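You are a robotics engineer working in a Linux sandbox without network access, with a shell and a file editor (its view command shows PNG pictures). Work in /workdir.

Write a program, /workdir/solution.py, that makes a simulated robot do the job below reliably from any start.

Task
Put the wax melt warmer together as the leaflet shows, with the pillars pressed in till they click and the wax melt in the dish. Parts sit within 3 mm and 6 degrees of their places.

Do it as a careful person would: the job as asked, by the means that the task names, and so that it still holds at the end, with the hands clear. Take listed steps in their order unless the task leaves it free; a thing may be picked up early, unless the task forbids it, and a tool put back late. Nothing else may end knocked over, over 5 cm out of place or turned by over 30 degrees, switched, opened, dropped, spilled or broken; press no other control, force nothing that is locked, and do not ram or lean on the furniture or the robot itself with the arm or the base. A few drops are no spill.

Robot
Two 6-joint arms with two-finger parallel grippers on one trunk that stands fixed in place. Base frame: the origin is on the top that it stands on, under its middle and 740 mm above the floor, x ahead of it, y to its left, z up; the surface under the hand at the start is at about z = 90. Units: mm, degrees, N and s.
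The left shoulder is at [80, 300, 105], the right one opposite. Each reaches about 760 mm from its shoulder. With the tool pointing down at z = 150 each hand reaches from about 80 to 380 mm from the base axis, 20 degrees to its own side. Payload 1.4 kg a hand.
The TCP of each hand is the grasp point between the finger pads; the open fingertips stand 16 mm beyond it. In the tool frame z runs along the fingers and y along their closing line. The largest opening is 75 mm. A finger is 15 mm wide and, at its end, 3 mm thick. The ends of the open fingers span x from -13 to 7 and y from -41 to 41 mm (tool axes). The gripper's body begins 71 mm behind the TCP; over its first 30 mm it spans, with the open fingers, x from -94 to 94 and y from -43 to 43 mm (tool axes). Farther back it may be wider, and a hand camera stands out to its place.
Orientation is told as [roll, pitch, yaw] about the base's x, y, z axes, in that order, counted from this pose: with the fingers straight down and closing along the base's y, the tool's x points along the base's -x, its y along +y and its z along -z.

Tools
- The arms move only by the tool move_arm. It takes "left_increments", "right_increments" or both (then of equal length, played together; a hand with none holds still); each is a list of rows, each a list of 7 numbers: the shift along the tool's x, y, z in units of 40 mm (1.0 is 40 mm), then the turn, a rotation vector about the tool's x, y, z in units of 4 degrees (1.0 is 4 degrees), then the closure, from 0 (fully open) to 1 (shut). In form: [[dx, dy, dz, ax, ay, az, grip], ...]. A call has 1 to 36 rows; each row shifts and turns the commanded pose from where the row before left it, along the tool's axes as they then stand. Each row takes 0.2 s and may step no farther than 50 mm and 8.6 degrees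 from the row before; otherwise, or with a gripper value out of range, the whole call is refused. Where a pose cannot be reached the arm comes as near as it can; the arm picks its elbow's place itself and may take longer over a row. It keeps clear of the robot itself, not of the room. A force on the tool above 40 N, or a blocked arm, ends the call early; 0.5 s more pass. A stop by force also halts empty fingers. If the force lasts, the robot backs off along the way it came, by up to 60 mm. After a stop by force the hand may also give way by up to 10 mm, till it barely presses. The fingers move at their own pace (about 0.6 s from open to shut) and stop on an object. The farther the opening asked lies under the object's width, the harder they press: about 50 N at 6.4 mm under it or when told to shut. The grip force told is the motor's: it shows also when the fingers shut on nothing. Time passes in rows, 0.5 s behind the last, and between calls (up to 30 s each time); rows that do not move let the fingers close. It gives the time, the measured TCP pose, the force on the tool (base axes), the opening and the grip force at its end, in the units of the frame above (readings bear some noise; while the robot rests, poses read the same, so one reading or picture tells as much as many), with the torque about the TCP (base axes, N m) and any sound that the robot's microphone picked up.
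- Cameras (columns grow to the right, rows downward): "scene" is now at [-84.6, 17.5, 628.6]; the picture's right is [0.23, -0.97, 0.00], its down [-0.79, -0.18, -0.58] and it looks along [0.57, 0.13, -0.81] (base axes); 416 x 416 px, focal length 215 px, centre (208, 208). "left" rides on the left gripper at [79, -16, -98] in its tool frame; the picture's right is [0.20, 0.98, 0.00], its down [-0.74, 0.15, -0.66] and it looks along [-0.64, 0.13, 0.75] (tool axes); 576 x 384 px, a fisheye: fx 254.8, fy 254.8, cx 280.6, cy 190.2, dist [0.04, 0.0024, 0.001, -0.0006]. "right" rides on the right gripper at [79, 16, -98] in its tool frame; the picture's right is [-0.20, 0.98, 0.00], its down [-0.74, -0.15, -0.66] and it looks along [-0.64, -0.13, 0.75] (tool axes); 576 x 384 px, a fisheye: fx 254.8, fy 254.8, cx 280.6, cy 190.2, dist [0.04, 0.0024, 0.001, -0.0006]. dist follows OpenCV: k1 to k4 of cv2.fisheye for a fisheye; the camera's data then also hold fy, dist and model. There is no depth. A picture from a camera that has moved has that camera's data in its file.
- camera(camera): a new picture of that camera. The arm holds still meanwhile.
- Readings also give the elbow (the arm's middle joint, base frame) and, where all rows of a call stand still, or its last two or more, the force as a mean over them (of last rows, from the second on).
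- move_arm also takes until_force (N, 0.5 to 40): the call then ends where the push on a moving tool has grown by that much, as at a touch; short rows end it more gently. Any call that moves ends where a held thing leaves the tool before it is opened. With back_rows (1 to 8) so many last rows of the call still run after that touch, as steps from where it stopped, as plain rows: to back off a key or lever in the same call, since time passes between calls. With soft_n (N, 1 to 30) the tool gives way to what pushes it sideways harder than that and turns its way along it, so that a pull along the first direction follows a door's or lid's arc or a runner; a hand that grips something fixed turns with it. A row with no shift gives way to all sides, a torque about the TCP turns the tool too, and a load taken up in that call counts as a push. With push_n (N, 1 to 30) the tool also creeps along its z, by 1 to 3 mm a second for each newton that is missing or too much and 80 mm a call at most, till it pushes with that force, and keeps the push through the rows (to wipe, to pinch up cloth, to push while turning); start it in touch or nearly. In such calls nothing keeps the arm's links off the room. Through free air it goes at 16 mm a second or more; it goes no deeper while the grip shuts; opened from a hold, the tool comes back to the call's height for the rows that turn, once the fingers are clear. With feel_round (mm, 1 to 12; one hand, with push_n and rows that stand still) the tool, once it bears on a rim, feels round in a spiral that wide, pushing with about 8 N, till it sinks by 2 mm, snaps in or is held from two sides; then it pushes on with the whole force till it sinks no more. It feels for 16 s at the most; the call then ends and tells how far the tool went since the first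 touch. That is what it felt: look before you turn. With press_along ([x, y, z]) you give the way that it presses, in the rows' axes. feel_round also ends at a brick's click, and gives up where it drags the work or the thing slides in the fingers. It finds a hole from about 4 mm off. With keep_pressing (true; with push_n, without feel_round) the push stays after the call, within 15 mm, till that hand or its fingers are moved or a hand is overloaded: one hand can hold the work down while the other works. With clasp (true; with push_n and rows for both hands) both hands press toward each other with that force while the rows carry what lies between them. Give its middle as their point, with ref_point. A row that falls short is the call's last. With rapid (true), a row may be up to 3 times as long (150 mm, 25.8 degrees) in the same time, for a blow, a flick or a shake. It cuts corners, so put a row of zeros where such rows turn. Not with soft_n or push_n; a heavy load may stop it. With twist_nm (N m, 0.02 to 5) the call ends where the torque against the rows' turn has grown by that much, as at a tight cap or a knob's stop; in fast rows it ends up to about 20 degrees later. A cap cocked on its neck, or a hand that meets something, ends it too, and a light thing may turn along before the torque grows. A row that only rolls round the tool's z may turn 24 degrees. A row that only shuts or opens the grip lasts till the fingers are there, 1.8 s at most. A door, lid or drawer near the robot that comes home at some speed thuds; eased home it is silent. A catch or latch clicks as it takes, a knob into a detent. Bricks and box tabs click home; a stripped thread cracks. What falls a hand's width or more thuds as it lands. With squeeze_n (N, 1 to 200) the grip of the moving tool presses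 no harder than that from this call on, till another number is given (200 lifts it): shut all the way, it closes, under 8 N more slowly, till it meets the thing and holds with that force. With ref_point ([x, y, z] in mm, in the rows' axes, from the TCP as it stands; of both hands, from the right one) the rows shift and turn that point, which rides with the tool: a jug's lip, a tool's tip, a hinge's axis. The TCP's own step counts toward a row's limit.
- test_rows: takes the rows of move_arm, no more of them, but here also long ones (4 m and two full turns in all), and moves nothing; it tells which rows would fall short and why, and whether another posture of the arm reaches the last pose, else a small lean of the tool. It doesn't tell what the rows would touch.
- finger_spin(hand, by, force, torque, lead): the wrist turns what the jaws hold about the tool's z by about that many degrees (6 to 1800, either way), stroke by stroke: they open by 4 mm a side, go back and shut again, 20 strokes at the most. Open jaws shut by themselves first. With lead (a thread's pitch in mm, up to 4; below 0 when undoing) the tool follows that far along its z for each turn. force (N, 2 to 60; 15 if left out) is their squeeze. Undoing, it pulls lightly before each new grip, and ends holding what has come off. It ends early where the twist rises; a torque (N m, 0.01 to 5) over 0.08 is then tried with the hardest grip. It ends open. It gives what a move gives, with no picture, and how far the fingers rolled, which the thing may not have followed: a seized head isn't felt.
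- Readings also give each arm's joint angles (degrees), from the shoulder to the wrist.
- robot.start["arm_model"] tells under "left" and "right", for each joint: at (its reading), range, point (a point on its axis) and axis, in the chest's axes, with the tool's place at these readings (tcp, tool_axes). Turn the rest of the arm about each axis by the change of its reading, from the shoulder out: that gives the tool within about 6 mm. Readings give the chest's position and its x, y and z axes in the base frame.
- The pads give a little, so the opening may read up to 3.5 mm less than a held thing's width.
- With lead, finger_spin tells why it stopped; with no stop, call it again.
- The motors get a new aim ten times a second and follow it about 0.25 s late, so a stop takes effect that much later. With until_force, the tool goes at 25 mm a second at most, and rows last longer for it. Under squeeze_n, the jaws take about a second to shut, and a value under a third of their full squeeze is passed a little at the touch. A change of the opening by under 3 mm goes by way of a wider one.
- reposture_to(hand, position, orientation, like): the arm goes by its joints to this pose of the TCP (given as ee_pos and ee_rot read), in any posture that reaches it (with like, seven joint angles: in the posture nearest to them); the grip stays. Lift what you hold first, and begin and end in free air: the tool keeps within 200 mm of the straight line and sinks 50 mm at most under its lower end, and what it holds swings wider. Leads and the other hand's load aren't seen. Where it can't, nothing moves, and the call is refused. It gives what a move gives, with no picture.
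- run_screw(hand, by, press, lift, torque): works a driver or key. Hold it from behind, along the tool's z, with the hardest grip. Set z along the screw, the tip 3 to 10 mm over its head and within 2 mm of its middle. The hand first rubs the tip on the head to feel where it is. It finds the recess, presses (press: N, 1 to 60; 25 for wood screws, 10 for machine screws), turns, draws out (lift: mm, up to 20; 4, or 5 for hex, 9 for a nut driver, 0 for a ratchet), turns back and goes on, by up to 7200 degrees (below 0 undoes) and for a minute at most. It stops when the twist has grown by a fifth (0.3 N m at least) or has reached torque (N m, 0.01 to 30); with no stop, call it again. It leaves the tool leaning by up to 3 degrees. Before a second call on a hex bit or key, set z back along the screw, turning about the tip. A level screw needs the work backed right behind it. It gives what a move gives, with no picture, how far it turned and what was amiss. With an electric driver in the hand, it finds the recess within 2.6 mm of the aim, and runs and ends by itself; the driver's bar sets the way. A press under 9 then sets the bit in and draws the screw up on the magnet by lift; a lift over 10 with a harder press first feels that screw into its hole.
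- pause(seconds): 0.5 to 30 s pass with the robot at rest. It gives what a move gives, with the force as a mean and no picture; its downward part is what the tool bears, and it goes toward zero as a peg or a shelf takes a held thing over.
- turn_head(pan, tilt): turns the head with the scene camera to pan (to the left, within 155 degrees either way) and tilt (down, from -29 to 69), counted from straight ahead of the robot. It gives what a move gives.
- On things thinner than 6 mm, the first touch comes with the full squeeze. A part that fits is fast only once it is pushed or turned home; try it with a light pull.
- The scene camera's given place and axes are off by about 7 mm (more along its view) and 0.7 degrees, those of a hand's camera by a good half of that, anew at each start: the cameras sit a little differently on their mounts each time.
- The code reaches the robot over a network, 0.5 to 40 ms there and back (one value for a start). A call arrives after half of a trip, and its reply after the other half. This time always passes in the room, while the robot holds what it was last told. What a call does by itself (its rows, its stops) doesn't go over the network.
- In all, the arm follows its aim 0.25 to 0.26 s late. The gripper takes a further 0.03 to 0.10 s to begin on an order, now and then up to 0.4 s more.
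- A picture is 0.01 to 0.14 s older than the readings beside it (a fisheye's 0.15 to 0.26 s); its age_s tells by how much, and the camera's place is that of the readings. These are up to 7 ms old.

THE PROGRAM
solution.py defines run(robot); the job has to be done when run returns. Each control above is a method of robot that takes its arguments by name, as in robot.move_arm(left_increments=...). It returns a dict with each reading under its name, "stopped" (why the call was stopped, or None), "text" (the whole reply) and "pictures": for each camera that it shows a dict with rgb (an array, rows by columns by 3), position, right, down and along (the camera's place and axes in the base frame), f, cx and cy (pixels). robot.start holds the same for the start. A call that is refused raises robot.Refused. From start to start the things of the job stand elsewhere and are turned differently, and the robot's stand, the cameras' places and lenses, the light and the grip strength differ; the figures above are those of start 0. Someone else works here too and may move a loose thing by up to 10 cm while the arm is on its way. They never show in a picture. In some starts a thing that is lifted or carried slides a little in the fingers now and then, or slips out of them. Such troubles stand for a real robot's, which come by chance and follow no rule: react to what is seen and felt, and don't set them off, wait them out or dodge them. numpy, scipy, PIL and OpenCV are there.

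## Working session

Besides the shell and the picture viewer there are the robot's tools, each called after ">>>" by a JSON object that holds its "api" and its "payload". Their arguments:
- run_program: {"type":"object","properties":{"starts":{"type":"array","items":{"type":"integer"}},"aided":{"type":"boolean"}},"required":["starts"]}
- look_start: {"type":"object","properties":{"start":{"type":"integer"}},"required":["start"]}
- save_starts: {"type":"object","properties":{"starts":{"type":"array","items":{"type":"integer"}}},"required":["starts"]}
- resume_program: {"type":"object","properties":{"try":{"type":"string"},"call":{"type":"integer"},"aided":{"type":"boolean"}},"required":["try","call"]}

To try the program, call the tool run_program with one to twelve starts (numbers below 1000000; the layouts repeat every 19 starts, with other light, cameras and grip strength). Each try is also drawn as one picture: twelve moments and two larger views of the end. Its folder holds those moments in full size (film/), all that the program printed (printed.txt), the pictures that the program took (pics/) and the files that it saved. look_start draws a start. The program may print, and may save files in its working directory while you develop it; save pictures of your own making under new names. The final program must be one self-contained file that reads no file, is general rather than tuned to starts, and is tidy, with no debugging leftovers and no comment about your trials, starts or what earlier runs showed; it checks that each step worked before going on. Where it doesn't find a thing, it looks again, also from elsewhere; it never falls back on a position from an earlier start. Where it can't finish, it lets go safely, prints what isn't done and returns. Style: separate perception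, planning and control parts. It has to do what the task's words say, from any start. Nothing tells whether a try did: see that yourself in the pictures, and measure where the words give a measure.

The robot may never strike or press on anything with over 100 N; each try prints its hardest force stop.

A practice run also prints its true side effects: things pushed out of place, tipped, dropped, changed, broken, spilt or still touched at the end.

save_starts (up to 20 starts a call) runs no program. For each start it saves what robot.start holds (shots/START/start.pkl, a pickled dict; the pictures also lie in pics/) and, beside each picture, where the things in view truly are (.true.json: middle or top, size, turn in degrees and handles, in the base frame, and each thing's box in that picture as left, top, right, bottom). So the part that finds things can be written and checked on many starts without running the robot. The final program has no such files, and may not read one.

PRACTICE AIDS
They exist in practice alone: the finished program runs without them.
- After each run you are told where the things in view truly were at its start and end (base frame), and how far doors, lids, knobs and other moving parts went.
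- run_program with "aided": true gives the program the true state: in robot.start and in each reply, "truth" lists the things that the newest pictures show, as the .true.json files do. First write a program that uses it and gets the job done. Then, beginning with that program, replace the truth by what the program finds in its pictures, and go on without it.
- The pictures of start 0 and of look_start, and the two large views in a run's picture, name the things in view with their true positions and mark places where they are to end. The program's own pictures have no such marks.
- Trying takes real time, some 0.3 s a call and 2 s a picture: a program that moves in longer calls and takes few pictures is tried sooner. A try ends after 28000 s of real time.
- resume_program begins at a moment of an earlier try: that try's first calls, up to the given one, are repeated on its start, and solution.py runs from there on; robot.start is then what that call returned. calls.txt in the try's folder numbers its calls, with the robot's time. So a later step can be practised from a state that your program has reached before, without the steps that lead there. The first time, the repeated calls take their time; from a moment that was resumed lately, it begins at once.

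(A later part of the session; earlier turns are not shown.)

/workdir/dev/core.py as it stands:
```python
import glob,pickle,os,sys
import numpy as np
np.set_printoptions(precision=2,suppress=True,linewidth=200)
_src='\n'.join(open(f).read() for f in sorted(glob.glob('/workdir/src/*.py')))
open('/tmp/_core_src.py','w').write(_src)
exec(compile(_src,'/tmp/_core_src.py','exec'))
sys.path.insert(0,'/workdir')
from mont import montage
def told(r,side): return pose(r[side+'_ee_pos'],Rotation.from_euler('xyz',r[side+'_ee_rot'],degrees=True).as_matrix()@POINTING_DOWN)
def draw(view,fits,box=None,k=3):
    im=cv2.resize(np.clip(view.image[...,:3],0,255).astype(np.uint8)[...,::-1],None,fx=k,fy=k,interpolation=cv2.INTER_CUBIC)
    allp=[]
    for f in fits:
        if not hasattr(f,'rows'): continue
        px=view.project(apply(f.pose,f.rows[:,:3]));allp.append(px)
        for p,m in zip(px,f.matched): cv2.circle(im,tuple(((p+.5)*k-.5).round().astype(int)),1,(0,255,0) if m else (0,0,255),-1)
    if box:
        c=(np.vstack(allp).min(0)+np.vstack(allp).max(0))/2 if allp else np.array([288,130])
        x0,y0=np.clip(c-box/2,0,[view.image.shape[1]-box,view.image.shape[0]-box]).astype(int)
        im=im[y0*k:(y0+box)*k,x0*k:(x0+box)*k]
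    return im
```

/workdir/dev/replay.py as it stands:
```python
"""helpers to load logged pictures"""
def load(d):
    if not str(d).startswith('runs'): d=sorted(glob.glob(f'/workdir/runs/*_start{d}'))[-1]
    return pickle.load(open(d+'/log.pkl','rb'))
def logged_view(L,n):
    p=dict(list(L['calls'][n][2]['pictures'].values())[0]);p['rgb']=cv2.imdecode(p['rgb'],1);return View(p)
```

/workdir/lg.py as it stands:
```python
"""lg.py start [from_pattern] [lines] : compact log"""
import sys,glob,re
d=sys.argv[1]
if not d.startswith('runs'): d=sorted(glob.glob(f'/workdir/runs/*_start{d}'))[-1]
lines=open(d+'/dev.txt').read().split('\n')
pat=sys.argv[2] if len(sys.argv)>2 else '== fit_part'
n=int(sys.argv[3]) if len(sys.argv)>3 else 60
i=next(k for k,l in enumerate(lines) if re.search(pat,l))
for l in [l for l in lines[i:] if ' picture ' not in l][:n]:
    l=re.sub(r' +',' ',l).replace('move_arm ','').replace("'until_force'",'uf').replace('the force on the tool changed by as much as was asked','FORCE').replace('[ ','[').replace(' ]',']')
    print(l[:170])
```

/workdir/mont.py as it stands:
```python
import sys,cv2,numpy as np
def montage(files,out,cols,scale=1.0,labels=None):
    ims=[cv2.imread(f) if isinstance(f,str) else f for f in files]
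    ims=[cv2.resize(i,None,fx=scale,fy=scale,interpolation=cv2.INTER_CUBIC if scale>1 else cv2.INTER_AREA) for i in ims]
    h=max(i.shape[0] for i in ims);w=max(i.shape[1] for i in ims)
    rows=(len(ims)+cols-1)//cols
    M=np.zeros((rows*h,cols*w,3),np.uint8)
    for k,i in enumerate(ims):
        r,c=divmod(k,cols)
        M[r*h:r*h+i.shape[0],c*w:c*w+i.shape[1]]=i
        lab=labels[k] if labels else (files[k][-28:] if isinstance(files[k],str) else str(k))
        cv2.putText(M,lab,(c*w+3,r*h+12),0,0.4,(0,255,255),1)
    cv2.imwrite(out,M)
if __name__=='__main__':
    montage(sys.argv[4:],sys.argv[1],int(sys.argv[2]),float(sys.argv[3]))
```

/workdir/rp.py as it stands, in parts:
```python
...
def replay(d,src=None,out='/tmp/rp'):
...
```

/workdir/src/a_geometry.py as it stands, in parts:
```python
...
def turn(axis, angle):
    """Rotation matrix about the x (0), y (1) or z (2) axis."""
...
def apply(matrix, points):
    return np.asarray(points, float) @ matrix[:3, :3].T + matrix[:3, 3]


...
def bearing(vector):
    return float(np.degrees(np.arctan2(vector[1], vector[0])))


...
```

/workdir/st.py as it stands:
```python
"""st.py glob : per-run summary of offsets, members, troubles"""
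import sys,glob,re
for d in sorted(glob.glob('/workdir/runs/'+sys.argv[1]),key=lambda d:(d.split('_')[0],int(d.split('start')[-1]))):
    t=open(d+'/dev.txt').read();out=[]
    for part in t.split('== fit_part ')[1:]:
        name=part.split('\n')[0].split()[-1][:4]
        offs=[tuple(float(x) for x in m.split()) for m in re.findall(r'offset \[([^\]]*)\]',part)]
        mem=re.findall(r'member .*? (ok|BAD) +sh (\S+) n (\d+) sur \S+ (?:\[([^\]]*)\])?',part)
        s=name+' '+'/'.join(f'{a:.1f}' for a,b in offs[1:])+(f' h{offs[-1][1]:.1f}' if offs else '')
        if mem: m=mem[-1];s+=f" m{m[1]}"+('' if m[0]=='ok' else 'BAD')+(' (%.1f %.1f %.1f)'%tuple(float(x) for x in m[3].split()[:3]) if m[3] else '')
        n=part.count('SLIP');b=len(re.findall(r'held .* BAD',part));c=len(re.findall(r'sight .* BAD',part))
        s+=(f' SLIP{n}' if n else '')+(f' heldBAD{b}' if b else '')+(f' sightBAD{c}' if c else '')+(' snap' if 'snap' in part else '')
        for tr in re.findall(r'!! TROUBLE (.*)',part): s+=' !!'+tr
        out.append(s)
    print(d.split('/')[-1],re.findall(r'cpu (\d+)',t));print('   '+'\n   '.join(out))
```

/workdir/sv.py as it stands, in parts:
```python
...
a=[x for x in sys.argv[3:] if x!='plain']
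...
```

>>> {"api": "run_program", "payload": {"starts": [25,29,32,34,36,19,20,21,22,23]}}

```text
start 25: the program ran to its end; ended at 470 s after 373 calls; force stops 0; side effects: none; picture: runs/017_start25/film.png
truly, at the start (base frame, mm): slate base middle [506.0, -217.0, 11.0], turned 83.0 degrees; tealight middle [269.0, 335.0, 8.0], turned 54.0 degrees; dish ring middle [240.0, -50.0, 5.0], turned 96.0 degrees; melt dish middle [379.0, -81.0, 16.0], turned -122.0 degrees; wax melt middle [374.0, 395.0, 10.0], turned 94.0 degrees; brass pillar middle [378.0, 211.0, 60.0], turned -63.0 degrees; brass pillar middle [399.0, 171.0, 60.0], turned -63.0 degrees; brass pillar middle [419.0, 131.0, 60.0], turned -63.0 degrees; pillar rack middle [399.0, 171.0, 11.0], turned -63.0 degrees; warmer leaflet middle [617.0, 309.0, 133.0], turned -89.0 degrees
truly, at the end (base frame, mm): slate base middle [507.0, -217.0, 11.0], turned 83.0 degrees; tealight middle [507.0, -217.0, 25.0], turned -91.0 degrees; dish ring middle [507.0, -217.0, 105.0], turned 84.0 degrees; melt dish middle [507.0, -217.0, 114.0], turned -146.0 degrees; wax melt middle [507.0, -216.0, 123.0], turned -58.0 degrees; brass pillar middle [464.0, -212.0, 60.0], turned -110.0 degrees; brass pillar middle [524.0, -256.0, 60.0], turned -113.0 degrees; brass pillar middle [532.0, -182.0, 60.0], turned -99.0 degrees; pillar rack middle [398.0, 171.0, 11.0], turned -62.0 degrees; warmer leaflet middle [617.0, 309.0, 133.0], turned -89.0 degrees
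truly, parts that move: second window handle turns from 0 (shut) to 90 (open) degrees: 0 at the start, 0 to 0 on the way, 0 at the end
The warmer is put together.

start 29: the program ran to its end; ended at 384 s after 280 calls; force stops 0; side effects: none; picture: runs/017_start29/film.png
truly, at the start (base frame, mm): slate base middle [241.0, 165.0, 11.0], turned -47.0 degrees; tealight middle [364.0, 277.0, 8.0], turned 108.0 degrees; dish ring middle [84.0, -88.0, 5.0], turned 49.0 degrees; melt dish middle [413.0, -61.0, 16.0], turned -86.0 degrees; wax melt middle [242.0, 376.0, 10.0], turned -78.0 degrees; brass pillar middle [474.0, 154.0, 60.0], turned -124.0 degrees; brass pillar middle [449.0, 117.0, 60.0], turned -124.0 degrees; brass pillar middle [424.0, 80.0, 60.0], turned -124.0 degrees; pillar rack middle [449.0, 117.0, 11.0], turned -124.0 degrees; warmer leaflet middle [655.0, 88.0, 133.0], turned -139.0 degrees; second window handle middle [520.0, -299.0, 487.0], turned to 0.0 degrees (shut 0.0, open 90.0)
truly, at the end (base frame, mm): slate base middle [241.0, 165.0, 11.0], turned -46.0 degrees; dish ring middle [242.0, 165.0, 105.0], turned 73.0 degrees; melt dish middle [241.0, 166.0, 114.0], turned -118.0 degrees; wax melt middle [244.0, 164.0, 123.0], turned -153.0 degrees; brass pillar middle [200.0, 177.0, 60.0], turned -127.0 degrees; brass pillar middle [272.0, 195.0, 60.0], turned -125.0 degrees; second window handle middle [520.0, -299.0, 487.0], turned to 0.0 degrees (shut 0.0, open 90.0)
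truly, parts that move: second window handle turns from 0 (shut) to 90 (open) degrees: 0 at the start, 0 to 0 on the way, 0 at the end
Trouble: the melt dish slipped out of the fingers.
The warmer is put together.

start 32: the program ran to its end; ended at 356 s after 282 calls; force stops 0; side effects: none; picture: runs/017_start32/film.png
truly, at the start (base frame, mm): slate base middle [271.0, 321.0, 11.0], turned -147.0 degrees; tealight middle [284.0, 81.0, 8.0], turned -176.0 degrees; dish ring middle [116.0, 86.0, 5.0], turned -145.0 degrees; melt dish middle [338.0, 6.0, 16.0], turned -63.0 degrees; wax melt middle [402.0, 372.0, 10.0], turned 66.0 degrees; brass pillar middle [475.0, 346.0, 60.0], turned -119.0 degrees; brass pillar middle [454.0, 306.0, 60.0], turned -119.0 degrees; brass pillar middle [432.0, 267.0, 60.0], turned -119.0 degrees; pillar rack middle [454.0, 306.0, 11.0], turned -119.0 degrees; warmer leaflet middle [640.0, 258.0, 133.0], turned -134.0 degrees; second window handle middle [555.0, -263.0, 487.0], turned to 0.0 degrees (shut 0.0, open 90.0)
truly, at the end (base frame, mm): slate base middle [271.0, 321.0, 11.0], turned -147.0 degrees; tealight middle [270.0, 321.0, 25.0], turned -125.0 degrees; dish ring middle [271.0, 321.0, 105.0], turned -27.0 degrees; melt dish middle [271.0, 322.0, 114.0], turned -10.0 degrees; wax melt middle [272.0, 323.0, 123.0], turned 15.0 degrees; brass pillar middle [228.0, 319.0, 60.0], turned -88.0 degrees; brass pillar middle [294.0, 285.0, 60.0], turned -105.0 degrees; second window handle middle [555.0, -263.0, 487.0], turned to 0.0 degrees (shut 0.0, open 90.0); pillar rack middle [454.0, 306.0, 11.0], turned -119.0 degrees
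truly, parts that move: second window handle turns from 0 (shut) to 90 (open) degrees: 0 at the start, 0 to 0 on the way, 0 at the end
The warmer is put together.

start 34: the program ran to its end; ended at 443 s after 313 calls; force stops 0; side effects: none; picture: runs/017_start34/film.png
truly, at the start (base frame, mm): slate base middle [261.0, -1.0, 11.0], turned 164.0 degrees; tealight middle [369.0, 437.0, 8.0], turned 49.0 degrees; dish ring middle [346.0, 165.0, 5.0], turned -23.0 degrees; melt dish middle [138.0, 196.0, 16.0], turned 81.0 degrees; wax melt middle [453.0, 345.0, 10.0], turned -24.0 degrees; brass pillar middle [521.0, 309.0, 60.0], turned -114.0 degrees; brass pillar middle [503.0, 268.0, 60.0], turned -114.0 degrees; brass pillar middle [484.0, 227.0, 60.0], turned -114.0 degrees; pillar rack middle [503.0, 268.0, 11.0], turned -114.0 degrees; warmer leaflet middle [632.0, 118.0, 133.0], turned -135.0 degrees; second window handle middle [520.0, -228.0, 487.0], turned to 0.0 degrees (shut 0.0, open 90.0)
truly, at the end (base frame, mm): slate base middle [261.0, -1.0, 11.0], turned 164.0 degrees; dish ring middle [262.0, 0.0, 105.0], turned -76.0 degrees; melt dish middle [262.0, 0.0, 114.0], turned -20.0 degrees; wax melt middle [263.0, 0.0, 123.0], turned -88.0 degrees; brass pillar middle [232.0, 30.0, 60.0], turned -174.0 degrees; brass pillar middle [303.0, 10.0, 60.0], turned -146.0 degrees; brass pillar middle [249.0, -42.0, 60.0], turned -167.0 degrees; pillar rack middle [503.0, 268.0, 11.0], turned -114.0 degrees; second window handle middle [520.0, -228.0, 487.0], turned to 0.0 degrees (shut 0.0, open 90.0); warmer leaflet middle [632.0, 118.0, 133.0], turned -135.0 degrees
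truly, parts that move: second window handle turns from 0 (shut) to 90 (open) degrees: 0 at the start, 0 to 0 on the way, 0 at the end
Trouble: the right arm does not get there.
The warmer is put together.

start 36: the program ran to its end; ended at 339 s after 252 calls; force stops 0; side effects: none; picture: runs/017_start36/film.png
truly, at the start (base frame, mm): slate base middle [169.0, -97.0, 11.0], turned -110.0 degrees; tealight middle [175.0, 115.0, 8.0], turned -33.0 degrees; dish ring middle [421.0, -81.0, 5.0], turned 125.0 degrees; melt dish middle [342.0, -269.0, 16.0], turned 119.0 degrees; wax melt middle [264.0, 174.0, 10.0], turned 145.0 degrees; brass pillar middle [372.0, 224.0, 60.0], turned -87.0 degrees; brass pillar middle [375.0, 179.0, 60.0], turned -87.0 degrees; brass pillar middle [377.0, 134.0, 60.0], turned -87.0 degrees; warmer leaflet middle [551.0, 236.0, 133.0], turned -92.0 degrees; pillar rack middle [375.0, 179.0, 11.0], turned -87.0 degrees
truly, at the end (base frame, mm): slate base middle [169.0, -97.0, 11.0], turned -110.0 degrees; tealight middle [169.0, -97.0, 25.0], turned -51.0 degrees; dish ring middle [170.0, -97.0, 105.0], turned 130.0 degrees; melt dish middle [170.0, -97.0, 114.0], turned 172.0 degrees; wax melt middle [170.0, -97.0, 123.0], turned 139.0 degrees; brass pillar middle [210.0, -112.0, 60.0], turned -159.0 degrees; brass pillar middle [137.0, -125.0, 60.0], turned -162.0 degrees; brass pillar middle [162.0, -55.0, 60.0], turned -133.0 degrees
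The warmer is put together.

start 19: the program ran to its end; ended at 427 s after 306 calls; force stops 0; side effects: none; picture: runs/017_start19/film.png
truly, at the start (base frame, mm): slate base middle [151.0, 174.0, 11.0], turned -15.0 degrees; tealight middle [440.0, 365.0, 8.0], turned 94.0 degrees; dish ring middle [289.0, 40.0, 5.0], turned -89.0 degrees; melt dish middle [500.0, -48.0, 16.0], turned 100.0 degrees; wax melt middle [337.0, 184.0, 10.0], turned 149.0 degrees; brass pillar middle [501.0, 282.0, 60.0], turned -105.0 degrees; brass pillar middle [489.0, 238.0, 60.0], turned -105.0 degrees; brass pillar middle [478.0, 195.0, 60.0], turned -105.0 degrees; pillar rack middle [489.0, 238.0, 11.0], turned -105.0 degrees; warmer leaflet middle [672.0, 183.0, 133.0], turned -135.0 degrees; second window handle middle [555.0, -263.0, 487.0], turned to 0.0 degrees (shut 0.0, open 90.0)
truly, at the end (base frame, mm): slate base middle [151.0, 174.0, 11.0], turned -15.0 degrees; dish ring middle [152.0, 174.0, 105.0], turned -135.0 degrees; melt dish middle [152.0, 174.0, 114.0], turned 135.0 degrees; wax melt middle [154.0, 172.0, 123.0], turned 147.0 degrees; brass pillar middle [163.0, 215.0, 60.0], turned -100.0 degrees; brass pillar middle [110.0, 163.0, 60.0], turned -125.0 degrees; second window handle middle [555.0, -263.0, 487.0], turned to 0.0 degrees (shut 0.0, open 90.0)
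truly, parts that move: second window handle turns from 0 (shut) to 90 (open) degrees: 0 at the start, 0 to 0 on the way, 0 at the end
Trouble: the dish ring slipped out of the fingers.
The warmer is put together.

start 20: the program ran to its end; ended at 384 s after 276 calls; force stops 0; side effects: none; picture: runs/017_start20/film.png
truly, at the start (base frame, mm): slate base middle [207.0, 450.0, 11.0], turned -92.0 degrees; tealight middle [312.0, 339.0, 8.0], turned -91.0 degrees; dish ring middle [257.0, 147.0, 5.0], turned 153.0 degrees; melt dish middle [158.0, -30.0, 16.0], turned 49.0 degrees; wax melt middle [476.0, 384.0, 10.0], turned 151.0 degrees; brass pillar middle [423.0, 332.0, 60.0], turned -134.0 degrees; brass pillar middle [392.0, 300.0, 60.0], turned -134.0 degrees; brass pillar middle [361.0, 267.0, 60.0], turned -134.0 degrees; pillar rack middle [392.0, 300.0, 11.0], turned -134.0 degrees; warmer leaflet middle [635.0, 183.0, 133.0], turned -149.0 degrees
truly, at the end (base frame, mm): slate base middle [207.0, 449.0, 11.0], turned -93.0 degrees; tealight middle [206.0, 449.0, 25.0], turned 3.0 degrees; dish ring middle [207.0, 450.0, 105.0], turned -93.0 degrees; melt dish middle [206.0, 450.0, 114.0], turned 164.0 degrees; wax melt middle [207.0, 450.0, 123.0], turned -176.0 degrees; brass pillar middle [183.0, 413.0, 60.0], turned -84.0 degrees; brass pillar middle [187.0, 488.0, 60.0], turned -111.0 degrees; pillar rack middle [392.0, 300.0, 11.0], turned -134.0 degrees; warmer leaflet middle [635.0, 183.0, 133.0], turned -149.0 degrees
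truly, parts that move: second window handle turns from 0 (shut) to 90 (open) degrees: 0 at the start, 0 to 0 on the way, 0 at the end
Trouble: the slate base is not to be found.
The warmer is put together.

start 21: the program ran to its end; ended at 304 s after 235 calls; force stops 0; side effects: none; picture: runs/017_start21/film.png
truly, at the start (base frame, mm): slate base middle [311.0, 166.0, 11.0], turned -61.0 degrees; tealight middle [337.0, 357.0, 8.0], turned -148.0 degrees; dish ring middle [177.0, 44.0, 5.0], turned 76.0 degrees; melt dish middle [412.0, -20.0, 16.0], turned -37.0 degrees; wax melt middle [252.0, 405.0, 10.0], turned -4.0 degrees; brass pillar middle [480.0, 308.0, 60.0], turned -130.0 degrees; brass pillar middle [451.0, 273.0, 60.0], turned -130.0 degrees; brass pillar middle [423.0, 239.0, 60.0], turned -130.0 degrees; pillar rack middle [451.0, 273.0, 11.0], turned -130.0 degrees
truly, at the end (base frame, mm): slate base middle [311.0, 166.0, 11.0], turned -61.0 degrees; tealight middle [310.0, 166.0, 25.0], turned 172.0 degrees; dish ring middle [311.0, 166.0, 105.0], turned 59.0 degrees; melt dish middle [311.0, 167.0, 114.0], turned -8.0 degrees; wax melt middle [313.0, 166.0, 123.0], turned -63.0 degrees; brass pillar middle [274.0, 188.0, 60.0], turned -159.0 degrees; brass pillar middle [310.0, 123.0, 60.0], turned -161.0 degrees; brass pillar middle [348.0, 187.0, 60.0], turned -141.0 degrees; second window handle middle [555.0, -263.0, 487.0], turned to 0.0 degrees (shut 0.0, open 90.0)
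truly, parts that move: second window handle turns from 0 (shut) to 90 (open) degrees: 0 at the start, 0 to 0 on the way, 0 at the end
The warmer is put together.

start 22: the program ran to its end; ended at 329 s after 254 calls; force stops 0; side effects: none; picture: runs/017_start22/film.png
truly, at the start (base frame, mm): slate base middle [348.0, 259.0, 11.0], turned -125.0 degrees; tealight middle [630.0, 414.0, 8.0], turned -39.0 degrees; dish ring middle [198.0, 110.0, 5.0], turned -105.0 degrees; melt dish middle [318.0, -79.0, 16.0], turned 165.0 degrees; wax melt middle [427.0, -35.0, 10.0], turned -83.0 degrees; brass pillar middle [500.0, 400.0, 60.0], turned -131.0 degrees; brass pillar middle [471.0, 366.0, 60.0], turned -131.0 degrees; brass pillar middle [442.0, 331.0, 60.0], turned -131.0 degrees; pillar rack middle [471.0, 366.0, 11.0], turned -131.0 degrees; second window handle middle [590.0, -228.0, 487.0], turned to 0.0 degrees (shut 0.0, open 90.0)
truly, at the end (base frame, mm): slate base middle [348.0, 259.0, 11.0], turned -125.0 degrees; tealight middle [348.0, 258.0, 25.0], turned -74.0 degrees; dish ring middle [348.0, 258.0, 105.0], turned -5.0 degrees; melt dish middle [348.0, 259.0, 114.0], turned -147.0 degrees; wax melt middle [349.0, 260.0, 123.0], turned -48.0 degrees; brass pillar middle [309.0, 241.0, 60.0], turned -159.0 degrees; brass pillar middle [352.0, 301.0, 60.0], turned -154.0 degrees; pillar rack middle [470.0, 366.0, 11.0], turned -131.0 degrees
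truly, parts that move: second window handle turns from 0 (shut) to 90 (open) degrees: 0 at the start, 0 to 0 on the way, 0 at the end
The warmer is put together.

start 23: the program ran to its end; ended at 300 s after 232 calls; force stops 0; side effects: none; picture: runs/017_start23/film.png
truly, at the start (base frame, mm): slate base middle [239.0, 226.0, 11.0], turned -123.0 degrees; tealight middle [246.0, 367.0, 8.0], turned -132.0 degrees; dish ring middle [150.0, 38.0, 5.0], turned 54.0 degrees; melt dish middle [395.0, 47.0, 16.0], turned 35.0 degrees; wax melt middle [467.0, 151.0, 10.0], turned -97.0 degrees; brass pillar middle [471.0, 282.0, 60.0], turned -159.0 degrees; brass pillar middle [429.0, 266.0, 60.0], turned -159.0 degrees; brass pillar middle [387.0, 250.0, 60.0], turned -159.0 degrees; pillar rack middle [429.0, 266.0, 11.0], turned -159.0 degrees; warmer leaflet middle [701.0, 136.0, 133.0], turned -136.0 degrees; second window handle middle [555.0, -263.0, 487.0], turned to 0.0 degrees (shut 0.0, open 90.0)
truly, at the end (base frame, mm): slate base middle [238.0, 226.0, 11.0], turned -123.0 degrees; tealight middle [238.0, 227.0, 25.0], turned -178.0 degrees; dish ring middle [239.0, 226.0, 105.0], turned 117.0 degrees; melt dish middle [240.0, 227.0, 114.0], turned 50.0 degrees; wax melt middle [240.0, 226.0, 123.0], turned -100.0 degrees; brass pillar middle [200.0, 207.0, 60.0], turned -149.0 degrees; brass pillar middle [240.0, 269.0, 60.0], turned -149.0 degrees; brass pillar middle [275.0, 203.0, 60.0], turned 168.0 degrees; second window handle middle [555.0, -263.0, 487.0], turned to 0.0 degrees (shut 0.0, open 90.0); pillar rack middle [429.0, 266.0, 11.0], turned -159.0 degrees
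truly, parts that move: second window handle turns from 0 (shut) to 90 (open) degrees: 0 at the start, 0 to 0 on the way, 0 at the end
The warmer is put together.
```

```bash
cd /workdir; python3 st.py '017*' | grep -v -E "^   (pill|teal) [0-9./]+ h[-0-9.]+ m[01]\.[0-9]+ \([^)]*\)( snap)?$"; python3 lg.py 29 'fit_part wax' 40 | tail -28; python3 lg.py 19 'fit_part wax' 40 | tail -25
```

```text
017_start19 ['79']
   ring  sightBAD6 !!the dish ring slipped out of the fingers
   ring 0.7/0.4 h-0.2 m0.91 (0.1 0.0 0.0)
   dish 1.4/1.1/0.9/0.7 h1.4 m0.85 (0.1 0.2 0.2) SLIP1
   melt 0.3/1.7 h-0.2 m0.96 (-1.8 0.7 0.3) heldBAD1
017_start20 ['67']
   teal  sightBAD16 !!the slate base is not to be found
   ring 0.6/0.2 h-0.4 m0.90 (0.1 -0.1 0.0)
   dish 1.2/0.7/0.5 h0.7 m0.97 (-0.1 -0.1 0.2)
   melt 1.1/1.2/0.6/0.6 h-1.3 m0.86 (0.8 0.6 -0.1)
017_start21 ['59']
   ring 1.5/0.9/0.7 h0.1 m0.93 (0.1 -0.2 0.2)
   dish 0.6/0.6 h1.0 m0.91 (0.1 -0.0 0.3)
   melt 0.2/0.6 h-0.3 m0.90 (-0.6 -0.3 0.3) heldBAD1
017_start22 ['62']
   pill 0.6 h16.0 m0.91 (-0.1 0.2 -0.2) SLIP1 snap
   ring 1.3/0.3/0.7 h-0.6 m0.81 (-0.3 -0.1 0.2)
   dish 1.9/0.5/0.9 h0.5 m0.96 (0.0 -0.2 0.5)
   melt 2.1/1.2/1.1/1.5/0.9 h-0.7 m0.79 (0.4 -1.4 -0.2) heldBAD1
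017_start23 ['60']
   ring 0.3/0.6 h-0.2 m0.85 (-0.0 -0.0 -0.0)
   dish 0.1/0.3 h1.3 m0.96 (-0.2 -0.1 0.5)
   melt 0.8/0.6 h-0.8 m0.90 (-0.0 -0.6 -0.0) heldBAD1
017_start25 ['71']
   teal 0.9/2.1 h1.0
   pill 2.3/1.4/0.1/2.6/2.6 h1.6 m0.81 (-0.2 1.1 -0.3) SLIP1 snap
   pill 3.9/1.2/1.2/0.9/1.1/2.3 h1.2 m0.81 (-0.5 0.7 -0.4) SLIP1 snap
   ring 3.2/1.0/1.1/1.3/0.4 h-0.2 m0.88 (-0.0 -0.0 -0.0)
   dish 1.9/1.2/0.9/0.1/0.6 h1.1 m0.86 (-0.4 -0.1 0.5)
   melt 1.1/0.7 h0.8
   melt 0.6/0.7 h-1.3 m0.62 (0.4 0.4 0.1) heldBAD3
017_start29 ['78']
   pill 1.2/0.7 h14.4 m1.00 (-0.2 0.3 -0.1) SLIP1 snap
   pill 0.7/3.0 h-0.2 m0.96 (-0.2 0.4 -0.2) SLIP1 snap
   ring 0.8/0.2 h0.1 m0.94 (0.0 -0.1 -0.0)
   dish  sightBAD4 !!the melt dish slipped out of the fingers
   dish 0.2/0.7 h1.1 m0.96 (0.2 -0.3 0.8)
   melt 0.9/0.3/0.2 h0.5 m0.96 (-1.1 0.0 0.2) heldBAD1
017_start32 ['65']
   pill 0.9/1.6/0.9/1.2 h13.8 m0.96 (-0.1 0.4 -0.1) SLIP2 snap
   pill 1.2/2.1/0.5 h13.7 m0.98 (-0.5 0.5 -0.0) SLIP1 snap
   ring 0.7/0.2/0.2/1.0/2.3/0.8/0.5 h-0.5 m0.84 (-0.0 -0.0 -0.0) SLIP1 heldBAD4
   dish 2.2/0.8/0.5 h1.0 m0.95 (-0.2 -0.1 0.5)
   melt 1.7/1.0/0.5/1.6 h0.7 m0.85 (0.5 -1.0 -0.1)
017_start34 ['70']
   pill 1.4/0.5/2.4/2.2 h0.8 m1.00 (-0.0 0.7 -0.4) snap !!there is no room for the right hand
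   pill 1.4/1.2/0.9 h15.1 m0.91 (-0.4 0.5 -0.3) SLIP1 snap
   ring 2.4/0.7/0.2 h-0.3 m0.87 (0.1 -0.1 0.1)
   dish  sightBAD5 !!the right arm does not get there
   dish 1.4/1.2/0.8/0.5 h0.9 m0.94 (0.1 -0.3 0.1) SLIP1
   melt 0.9/1.2 h-1.3 m0.81 (0.0 -1.1 0.1) heldBAD1
017_start36 ['58']
   pill 3.6/0.2 h12.0 m0.75 (-0.1 0.5 -0.3) snap !!there is no room for the right hand
   pill 1.2/0.6 h13.9 m0.73 (-0.2 0.7 -0.2) snap !!there is no room for the right hand !!there is no room for the right hand
   pill 2.6/0.3 h13.7 m0.81 (0.3 0.7 -0.5) SLIP1 snap !!there is no room for the right hand !!there is no room for the right hand
   ring 1.2/1.8/1.3/0.5/0.2 h1.2 m0.88 (-0.1 0.0 -0.2) !!there is no room for the right hand
   dish 0.1/1.0 h0.9 m0.94 (-0.4 0.6 0.7) SLIP1
   melt 0.7/0.8 h-1.6 m0.82 (-0.5 0.7 0.1) heldBAD1
#258 left n=3 t=354.2 [237.6, 375.3, 38.9] F [0.7, 0.4, -1.7] w 28.5 8.7 
 held wax melt ok sh 0.85 n 41 sur 1.0 [-0.52 -0.05 -0.06 0.07 -0.4 -0.01]
== put left wax melt
#261 left n=25 t=361.3 [245.2, 169.5, 169.9] F [-0.4, -0.3, 0.6] w 28.2 7.7 
 held wax melt ok sh 0.88 n 42 sur 3.2 [1.05 -0.14 1.42 0.12 1.04 -0.01]
 sight #263 slate base ok sh 0.80 n 173 sur 1.6 [243.5 165.34 -0.65] yaw -166.8 tilt 0.2
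 offset [1.77 31.45]
#264 left n=2 t=363.7 [244.7, 167.8, 158.9] F [0.7, -0.9, 1.2] w 28.2 7.6 
 held wax melt ok sh 0.88 n 42 sur 3.1 [1. -0.1 1.43 0.23 0.94 -0.03]
 sight #266 slate base ok sh 0.79 n 163 sur 1.1 [243.5 165.29 -0.4] yaw -166.7 tilt 0.1
 offset [0.91 20.17]
#267 left n=2 t=366.0 [245.4, 168.4, 159.6] F [0.3, -0.8, 1.5] w 28.2 7.7 
 held wax melt ok sh 0.88 n 42 sur 3.1 [1. -0.09 1.47 0.18 0.88 -0.02]
 sight #269 slate base ok sh 0.77 n 160 sur 1.3 [243.48 165.58 -0.45] yaw -166.6 tilt 0.2
 offset [0.26 20.72]
#270 left n=8 t=369.5 {uf: 11.0} [245.0, 168.6, 138.8] F [0.3, -2.2, 9.4] w 28.2 7.5 
#271 left n=1 t=370.2 [245.0, 168.5, 139.1] F [1.0, -1.6, 4.3] w 28.2 7.7 
 held wax melt BAD sh 0.44 n 21 sur 2.3 [1. -0.09 1.47 0.18 0.88 -0.02]
 sight #274 slate base ok sh 0.76 n 156 sur 1.9 [243.69 165.58 -0.62] yaw -166.8 tilt 0.1
 offset [0.2 0.47]
#275 left n=1 t=373.4 [244.6, 168.3, 138.4] F [-1.2, -0.2, -0.7] w 33.9 0.0 
#276 left n=5 t=374.9 [242.2, 171.7, 179.2] F [-1.8, 0.7, -1.7] w 33.9 0.0 
 sight #278 slate base ok sh 0.81 n 239 sur 1.6 [243.78 165.41 -0.45] yaw -166.7 tilt 0.2
 member wax melt ok sh 0.96 n 45 sur 1.3 [-1.13 0.03 0.22 0.02 -0.02 -0.]
== withdraw
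#279 left n=1 t=377.7 [241.7, 171.0, 179.2] F [1.5, -0.2, 0.3] w 74.9 0.1 
#280 left n=28 t=384.0 [71.3, 482.5, 185.7] F [0.9, -0.2, 1.0] w 74.9 0.0 
model left [-0.18 3.95 -0.63 0.03 -1.03 0. -0.2 0.1 0.14 -0.7 -1.58 2.57 0. 0.47 -0.14 -0.39 0.43 0. 3.94 -2.87 -0.4 0.22 0.49 -0.]
== put left wax melt
#290 left n=17 t=406.7 [149.6, 164.8, 175.4] F [1.7, -1.4, 2.0] w 27.8 12.4 
 held wax melt ok sh 0.91 n 43 sur 1.8 [0.78 0.07 0.75 0. 0.17 -0.01]
 sight #292 slate base ok sh 0.85 n 163 sur 2.1 [144.24 174.81 -0.1] yaw -134.2 tilt 0.1
 offset [1.78 32.89]
#293 left n=3 t=409.1 [149.7, 163.1, 163.2] F [0.6, -1.5, 1.9] w 27.8 12.1 
 held wax melt ok sh 0.89 n 42 sur 1.8 [0.69 0.05 0.82 0.03 0.19 -0.01]
 sight #295 slate base ok sh 0.86 n 162 sur 2.7 [144.7 174.83 -0.1] yaw -134.2 tilt 0.1
 offset [0.28 20.25]
#296 left n=8 t=412.7 {uf: 11.0} [150.7, 162.1, 142.5] F [0.8, -1.5, 10.0] w 28.0 12.7 
#297 left n=1 t=413.4 [151.1, 162.0, 142.7] F [-1.7, 0.2, 1.6] w 28.0 12.4 
 held wax melt BAD sh 0.40 n 19 sur 1.6 [0.69 0.05 0.82 0.03 0.19 -0.01]
 sight #300 slate base ok sh 0.78 n 149 sur 2.1 [144.58 174.62 0.02] yaw -134.1 tilt 0.1
 offset [1.69 -0.2]
#301 left n=1 t=416.5 [151.3, 161.2, 142.7] F [-0.9, 0.3, -0.5] w 33.8 0.0 
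#302 left n=5 t=418.0 [148.6, 164.4, 183.0] F [-0.7, -1.1, 1.2] w 33.8 0.0 
 sight #304 slate base ok sh 0.75 n 200 sur 2.1 [144.56 174.68 -0.04] yaw -134.2 tilt 0.1
 member wax melt ok sh 0.96 n 45 sur 2.0 [-1.76 0.73 0.26 -0.05 -0.05 0.]
== withdraw
#305 left n=1 t=420.4 [148.5, 164.5, 182.8] F [-0.6, 0.0, 0.9] w 75.2 0.0 
#306 left n=28 t=426.7 [76.0, 498.1, 190.4] F [-0.5, -1.3, -2.1] w 75.2 0.1 
model left [2.83 2.93 -3.33 -0. -1.26 0.02 -0.92 0.41 -0.05 3.04 -0.4 3.52 0. 0.39 0.16 -0.09 0.33 0. 3.68 -2.02 -6.95 -0.5 -0.05 -0.15]
model right [-0.92 -3.56 -0.89 0.29 -1.35 0.02 1.06 0.75 -0.2 0.31 0.73 -0.44 0. 0.47 -0.04 0.76 0.4 0. -3.17 1.06 -3.28 0.02 0.16 0.36]
cpu 79.15025219399999
```

```bash
cd /workdir; export OMP_NUM_THREADS=1; rm -f v/sv.png; python3 sv.py 29 269,274,278 290 140 186 200 2.5; cp v/sv.png v/a.png;  python3 sv.py 19 295,300,304 290 140 186 200 2.5; cp v/sv.png v/b.png; python3 -c "
import cv2,numpy as np
cv2.imwrite('v/sv.png',np.vstack([cv2.imread('v/a.png'),cv2.imread('v/b.png')]))"; python3 lg.py 29 'fit_part melt dish' 40 | grep -v '^ sight.*#.*ok' | head -30
```

```text
(500, 1395, 3)
(500, 1395, 3)
== fit_part melt dish
 move ('left', array([416., -63., -0.]), array([244., 166., 97.]))
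== take left melt dish melt dish
#176 left n=1 t=231.8 [268.7, 197.8, 157.7] F [0.2, -0.1, 0.1] w 75.1 0.1 
#177 left n=28 t=238.3 [388.9, -67.9, 75.2] F [-3.7, 4.5, -2.2] w 75.1 0.0 
 how [14. 30. 1.]
#180 left n=5 t=241.0 [407.0, -64.1, 47.3] F [-1.0, 0.5, 0.5] w 75.1 0.0 
#183 left n=2 t=243.1 [410.8, -61.5, 34.7] F [0.1, -2.5, 0.4] w 75.1 0.1 
#186 left n=2 t=246.0 {'squeeze_n': 22.0} [410.8, -62.1, 33.6] F [0.3, -1.0, -0.2] w 57.8 21.8 
#187 left n=3 t=247.1 [411.0, -60.9, 48.5] F [0.3, 0.6, -1.6] w 57.8 22.3 
 held melt dish ok sh 0.76 n 78 sur 3.1 [-0.21 -0.2 -1.5 0.52 -1.1 -0.23]
== put left melt dish
#190 left n=14 t=250.7 [343.1, 57.3, 150.4] F [-1.5, 3.0, -2.2] w 34.0 0.0 stopped in row 9 (left hand): the held thing left the tool; the commanded pose is now the measu
!! TROUBLE the melt dish slipped out of the fingers
== survey
#191 left n=5 t=252.2 [344.3, 56.6, 174.6] F [-2.4, 2.4, -1.9] w 0.0 32.3 
#192 left n=1 t=253.7 [343.4, 56.6, 174.8] F [-0.3, 1.4, -0.9] w 74.9 0.0 
#193 right n=7 t=255.7 [248.2, -295.5, 184.1] F [-0.5, -0.6, 0.1] w 75.2 0.0 
#194 left n=30 t=262.3 [72.3, 483.6, 187.8] F [0.3, -1.4, -1.2] w 74.9 0.0 
#197 left n=9 t=265.8 [176.8, 442.4, 186.3] F [0.9, 1.1, 2.0] w 74.9 0.0 
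#200 left n=10 t=269.4 [244.8, 334.8, 184.0] F [-1.5, -0.6, -1.6] w 74.9 0.0 
#203 left n=9 t=272.9 [235.1, 223.5, 184.0] F [0.0, 1.0, -1.1] w 74.9 0.0 
#206 left n=9 t=276.4 [159.9, 136.3, 184.8] F [-1.1, -0.3, -2.0] w 74.9 0.1 
#209 left n=12 t=280.4 [246.8, 269.2, 184.7] F [0.8, -0.3, -1.4] w 74.9 0.0 
#212 right n=11 t=284.3 [182.0, -151.6, 185.8] F [-1.6, -0.8, -1.9] w 75.2 0.0 
#215 right n=9 t=287.9 [245.2, -263.2, 184.8] F [-1.4, -0.3, -1.6] w 75.2 0.2 
 sight #199 slate base BAD sh 0.00 n 0 sur 0.0 
 sight #214 slate base no fit 
```

View /workdir/v/sv.png

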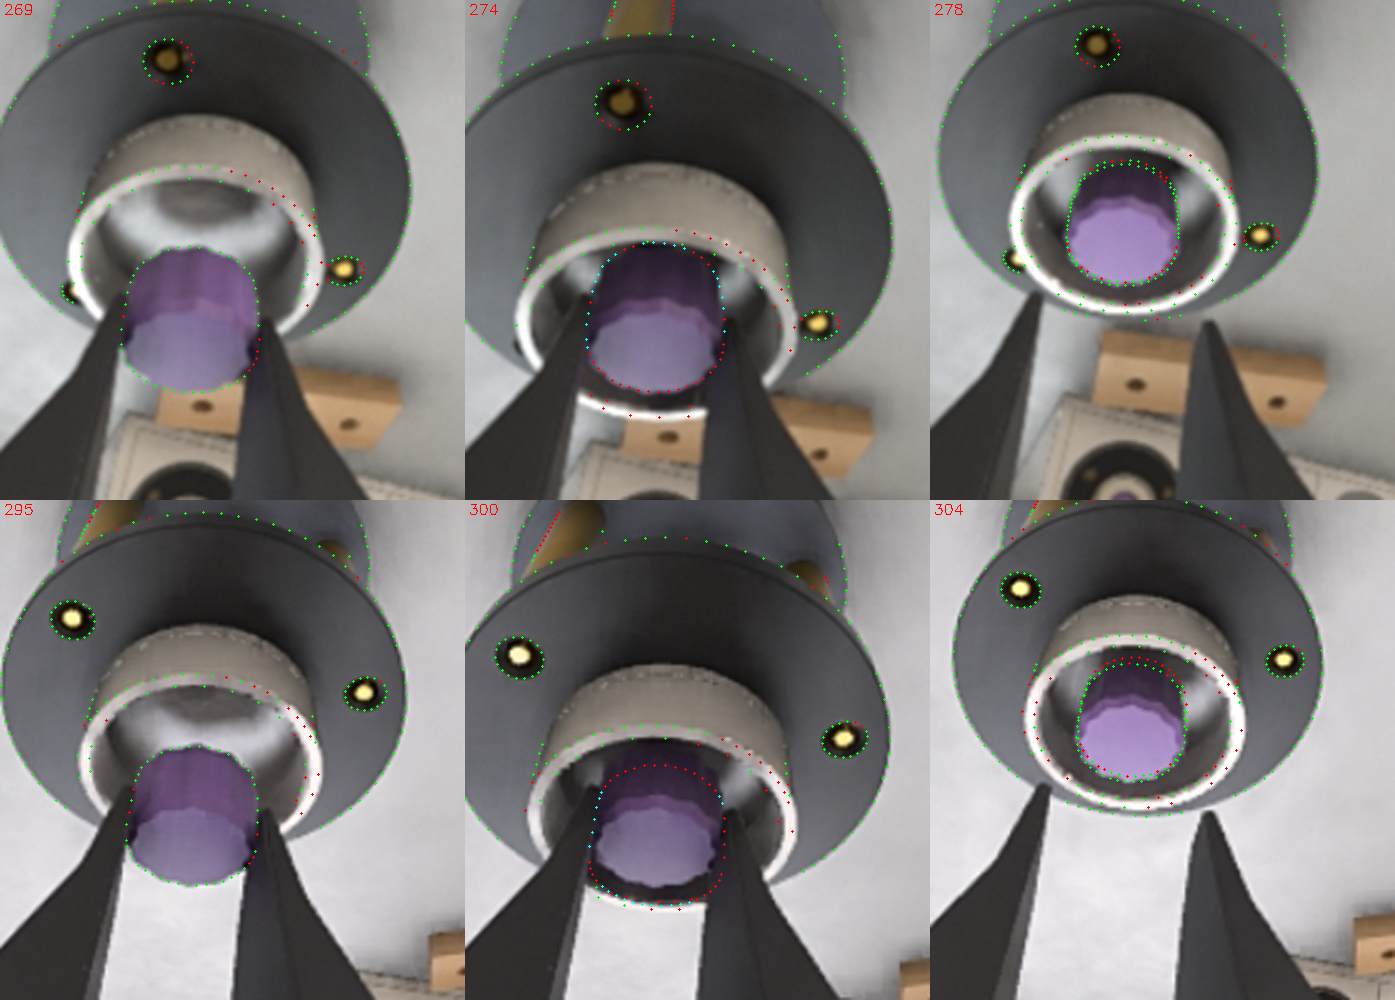

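```bash
cd /workdir; export OMP_NUM_THREADS=1; ls runs/017_start29; cat runs/017_start29/printed.txt | head; grep -h "foot_top_z\|\"size\"" -A2 shots/0/pics/000_scene.true.json | tr -d ' \n' | cut -c1-600; echo; python3 - <<'E'
exec(open('dev/core.py').read());exec(open('dev/replay.py').read())
L=load('runs/015_start18');tr={}
for n,kw,r in L['calls']:
    for t in r.get('truth') or []: tr[t['name']]=t
for t in tr.values(): print(t)
E
cat > t24.py <<'E'
exec(open('dev/core.py').read());exec(open('dev/replay.py').read())
import collections
R=collections.defaultdict(list)
for d in sorted(glob.glob('runs/01[4-7]*')):
    if not os.path.exists(d+'/log.pkl'): continue
    L=load(d);S=[h for h in L['seen'] if h[1]=='slate base' and h[0]>40]
    first=[h[5]@h[2] for h in S if h[7]<=3 and np.linalg.norm(h[2][:3,3])<220]
    if not first: continue
    ref=np.median([p[:3,3] for p in first],0)
    for h in S:
        if np.linalg.norm(h[2][:3,3])>330: continue
        w=h[5]@h[2];hd=bearing(w[:3,3]-h[5][:3,3])
        R[h[7]].append(np.r_[turn(2,-hd)@(w[:3,3]-ref),turn(2,-hd)@(apply(w,(0,0,120.))-ref-(0,0,120))])
for k in sorted(R): print(k,len(R[k]),np.median(R[k],0),np.std(R[k],0))
E
python3 t24.py
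```

```text
calls.txt
dev.txt
film
film.png
log.pkl
pics
printed.txt
solution.py
Trouble: the melt dish slipped out of the fingers.
The warmer is put together.
{"time_s":0.0,"things":[{"name":"slatebase","centre":[151.0,174.0,11.0],"size":[116.0,116.0,22.0],"yaw":-15.0,"tilt":0,"foot_top_z":[0.0,22.0],"box":[155,238,195,278]},{"name":"tealight","centre":[440.0,365.0,8.0],"size":[38.0,38.0,16.0],"yaw":94.0,"tilt":0,"foot_top_z":[0.0,16.0],"box":[146,173,157,183]},{"name":"dishring","centre":[289.0,40.0,5.0],"size":[108.0,108.0,9.0],"yaw":-89.0,"tilt":0,"foot_top_z":[0.0,9.0],"box":[211,214,244,244]},{"name":"meltdish","centre":[500.0,-48.0,16.0],"size":[58.0,58.0,32.0],"yaw":100.0,"tilt":0,"foot_top_z":[0.0,32.0],"box":[253,176,269,191]},{"name":"waxm

{'name': 'slate base', 'centre': [380.0, 177.0, 11.0], 'size': [116.0, 116.0, 22.0], 'yaw': -125.0, 'tilt': 0, 'foot_top_z': [0.0, 22.0]}
{'name': 'tealight', 'centre': [381.0, 178.0, 25.0], 'size': [38.0, 38.0, 16.0], 'yaw': 120.0, 'tilt': 0, 'foot_top_z': [17.0, 33.0]}
{'name': 'dish ring', 'centre': [381.0, 177.0, 105.0], 'size': [108.0, 108.0, 9.0], 'yaw': -125.0, 'tilt': 0, 'foot_top_z': [100.0, 109.0]}
{'name': 'melt dish', 'centre': [381.0, 177.0, 114.0], 'size': [58.0, 58.0, 32.0], 'yaw': 65.0, 'tilt': 0, 'foot_top_z': [98.0, 130.0]}
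{'name': 'wax melt', 'centre': [381.0, 178.0, 123.0], 'size': [29.0, 29.0, 19.0], 'yaw': -83.0, 'tilt': 0, 'foot_top_z': [113.0, 132.0]}
{'name': 'brass pillar', 'centre': [415.0, 152.0, 60.0], 'size': [15.0, 15.0, 98.0], 'yaw': 175.0, 'tilt': 0, 'foot_top_z': [11.0, 109.0]}
{'name': 'pillar rack', 'centre': [501.0, 344.0, 11.0], 'size': [140.0, 50.0, 22.0], 'yaw': -144.0, 'tilt': 0, 'foot_top_z': [0.0, 22.0]}
{'name': 'second window handle', 'centre': [555.0, -193.0, 487.0], 'handles': [[549.0, -187.0, 448.0]], 'moves': 'turns', 'axis': [-0.71, 0.71, 0.0], 'pivot': [579.0, -217.0, 528.0], 'now': 0.0, 'shut_open': [0.0, 90.0]}
{'name': 'warmer leaflet', 'centre': [717.0, 239.0, 133.0], 'size': [420.0, 193.0, 265.0], 'yaw': -137.0, 'tilt': 0, 'foot_top_z': [0.0, 265.0]}
0 75 [-0.07 -0.09  0.01 -0.01 -0.03  0.01] [0.34 0.36 0.21 0.34 0.36 0.21]
1 108 [ 0.    0.01 -0.03  0.09  0.15 -0.03] [0.31 0.48 0.25 0.28 0.46 0.25]
2 110 [0.04 0.06 0.06 0.01 0.11 0.06] [0.41 0.54 0.3  0.39 0.53 0.3 ]
3 110 [0.36 0.04 0.04 0.27 0.11 0.04] [1.37 0.57 0.26 1.34 0.55 0.26]
4 99 [-0.01  0.02 -0.03  0.03 -0.02 -0.03] [0.92 0.93 0.36 0.9  0.91 0.36]
5 85 [-0.37 -0.16 -0.2  -0.13 -0.15 -0.2 ] [1.06 0.78 0.35 1.05 0.81 0.35]
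6 76 [-0.38 -0.01 -0.37 -0.11  0.04 -0.37] [1.07 0.9  0.31 1.06 0.95 0.31]
7 17 [-0.25  0.   -0.37 -0.11 -0.12 -0.37] [1.04 0.82 0.31 1.04 0.85 0.31]
```

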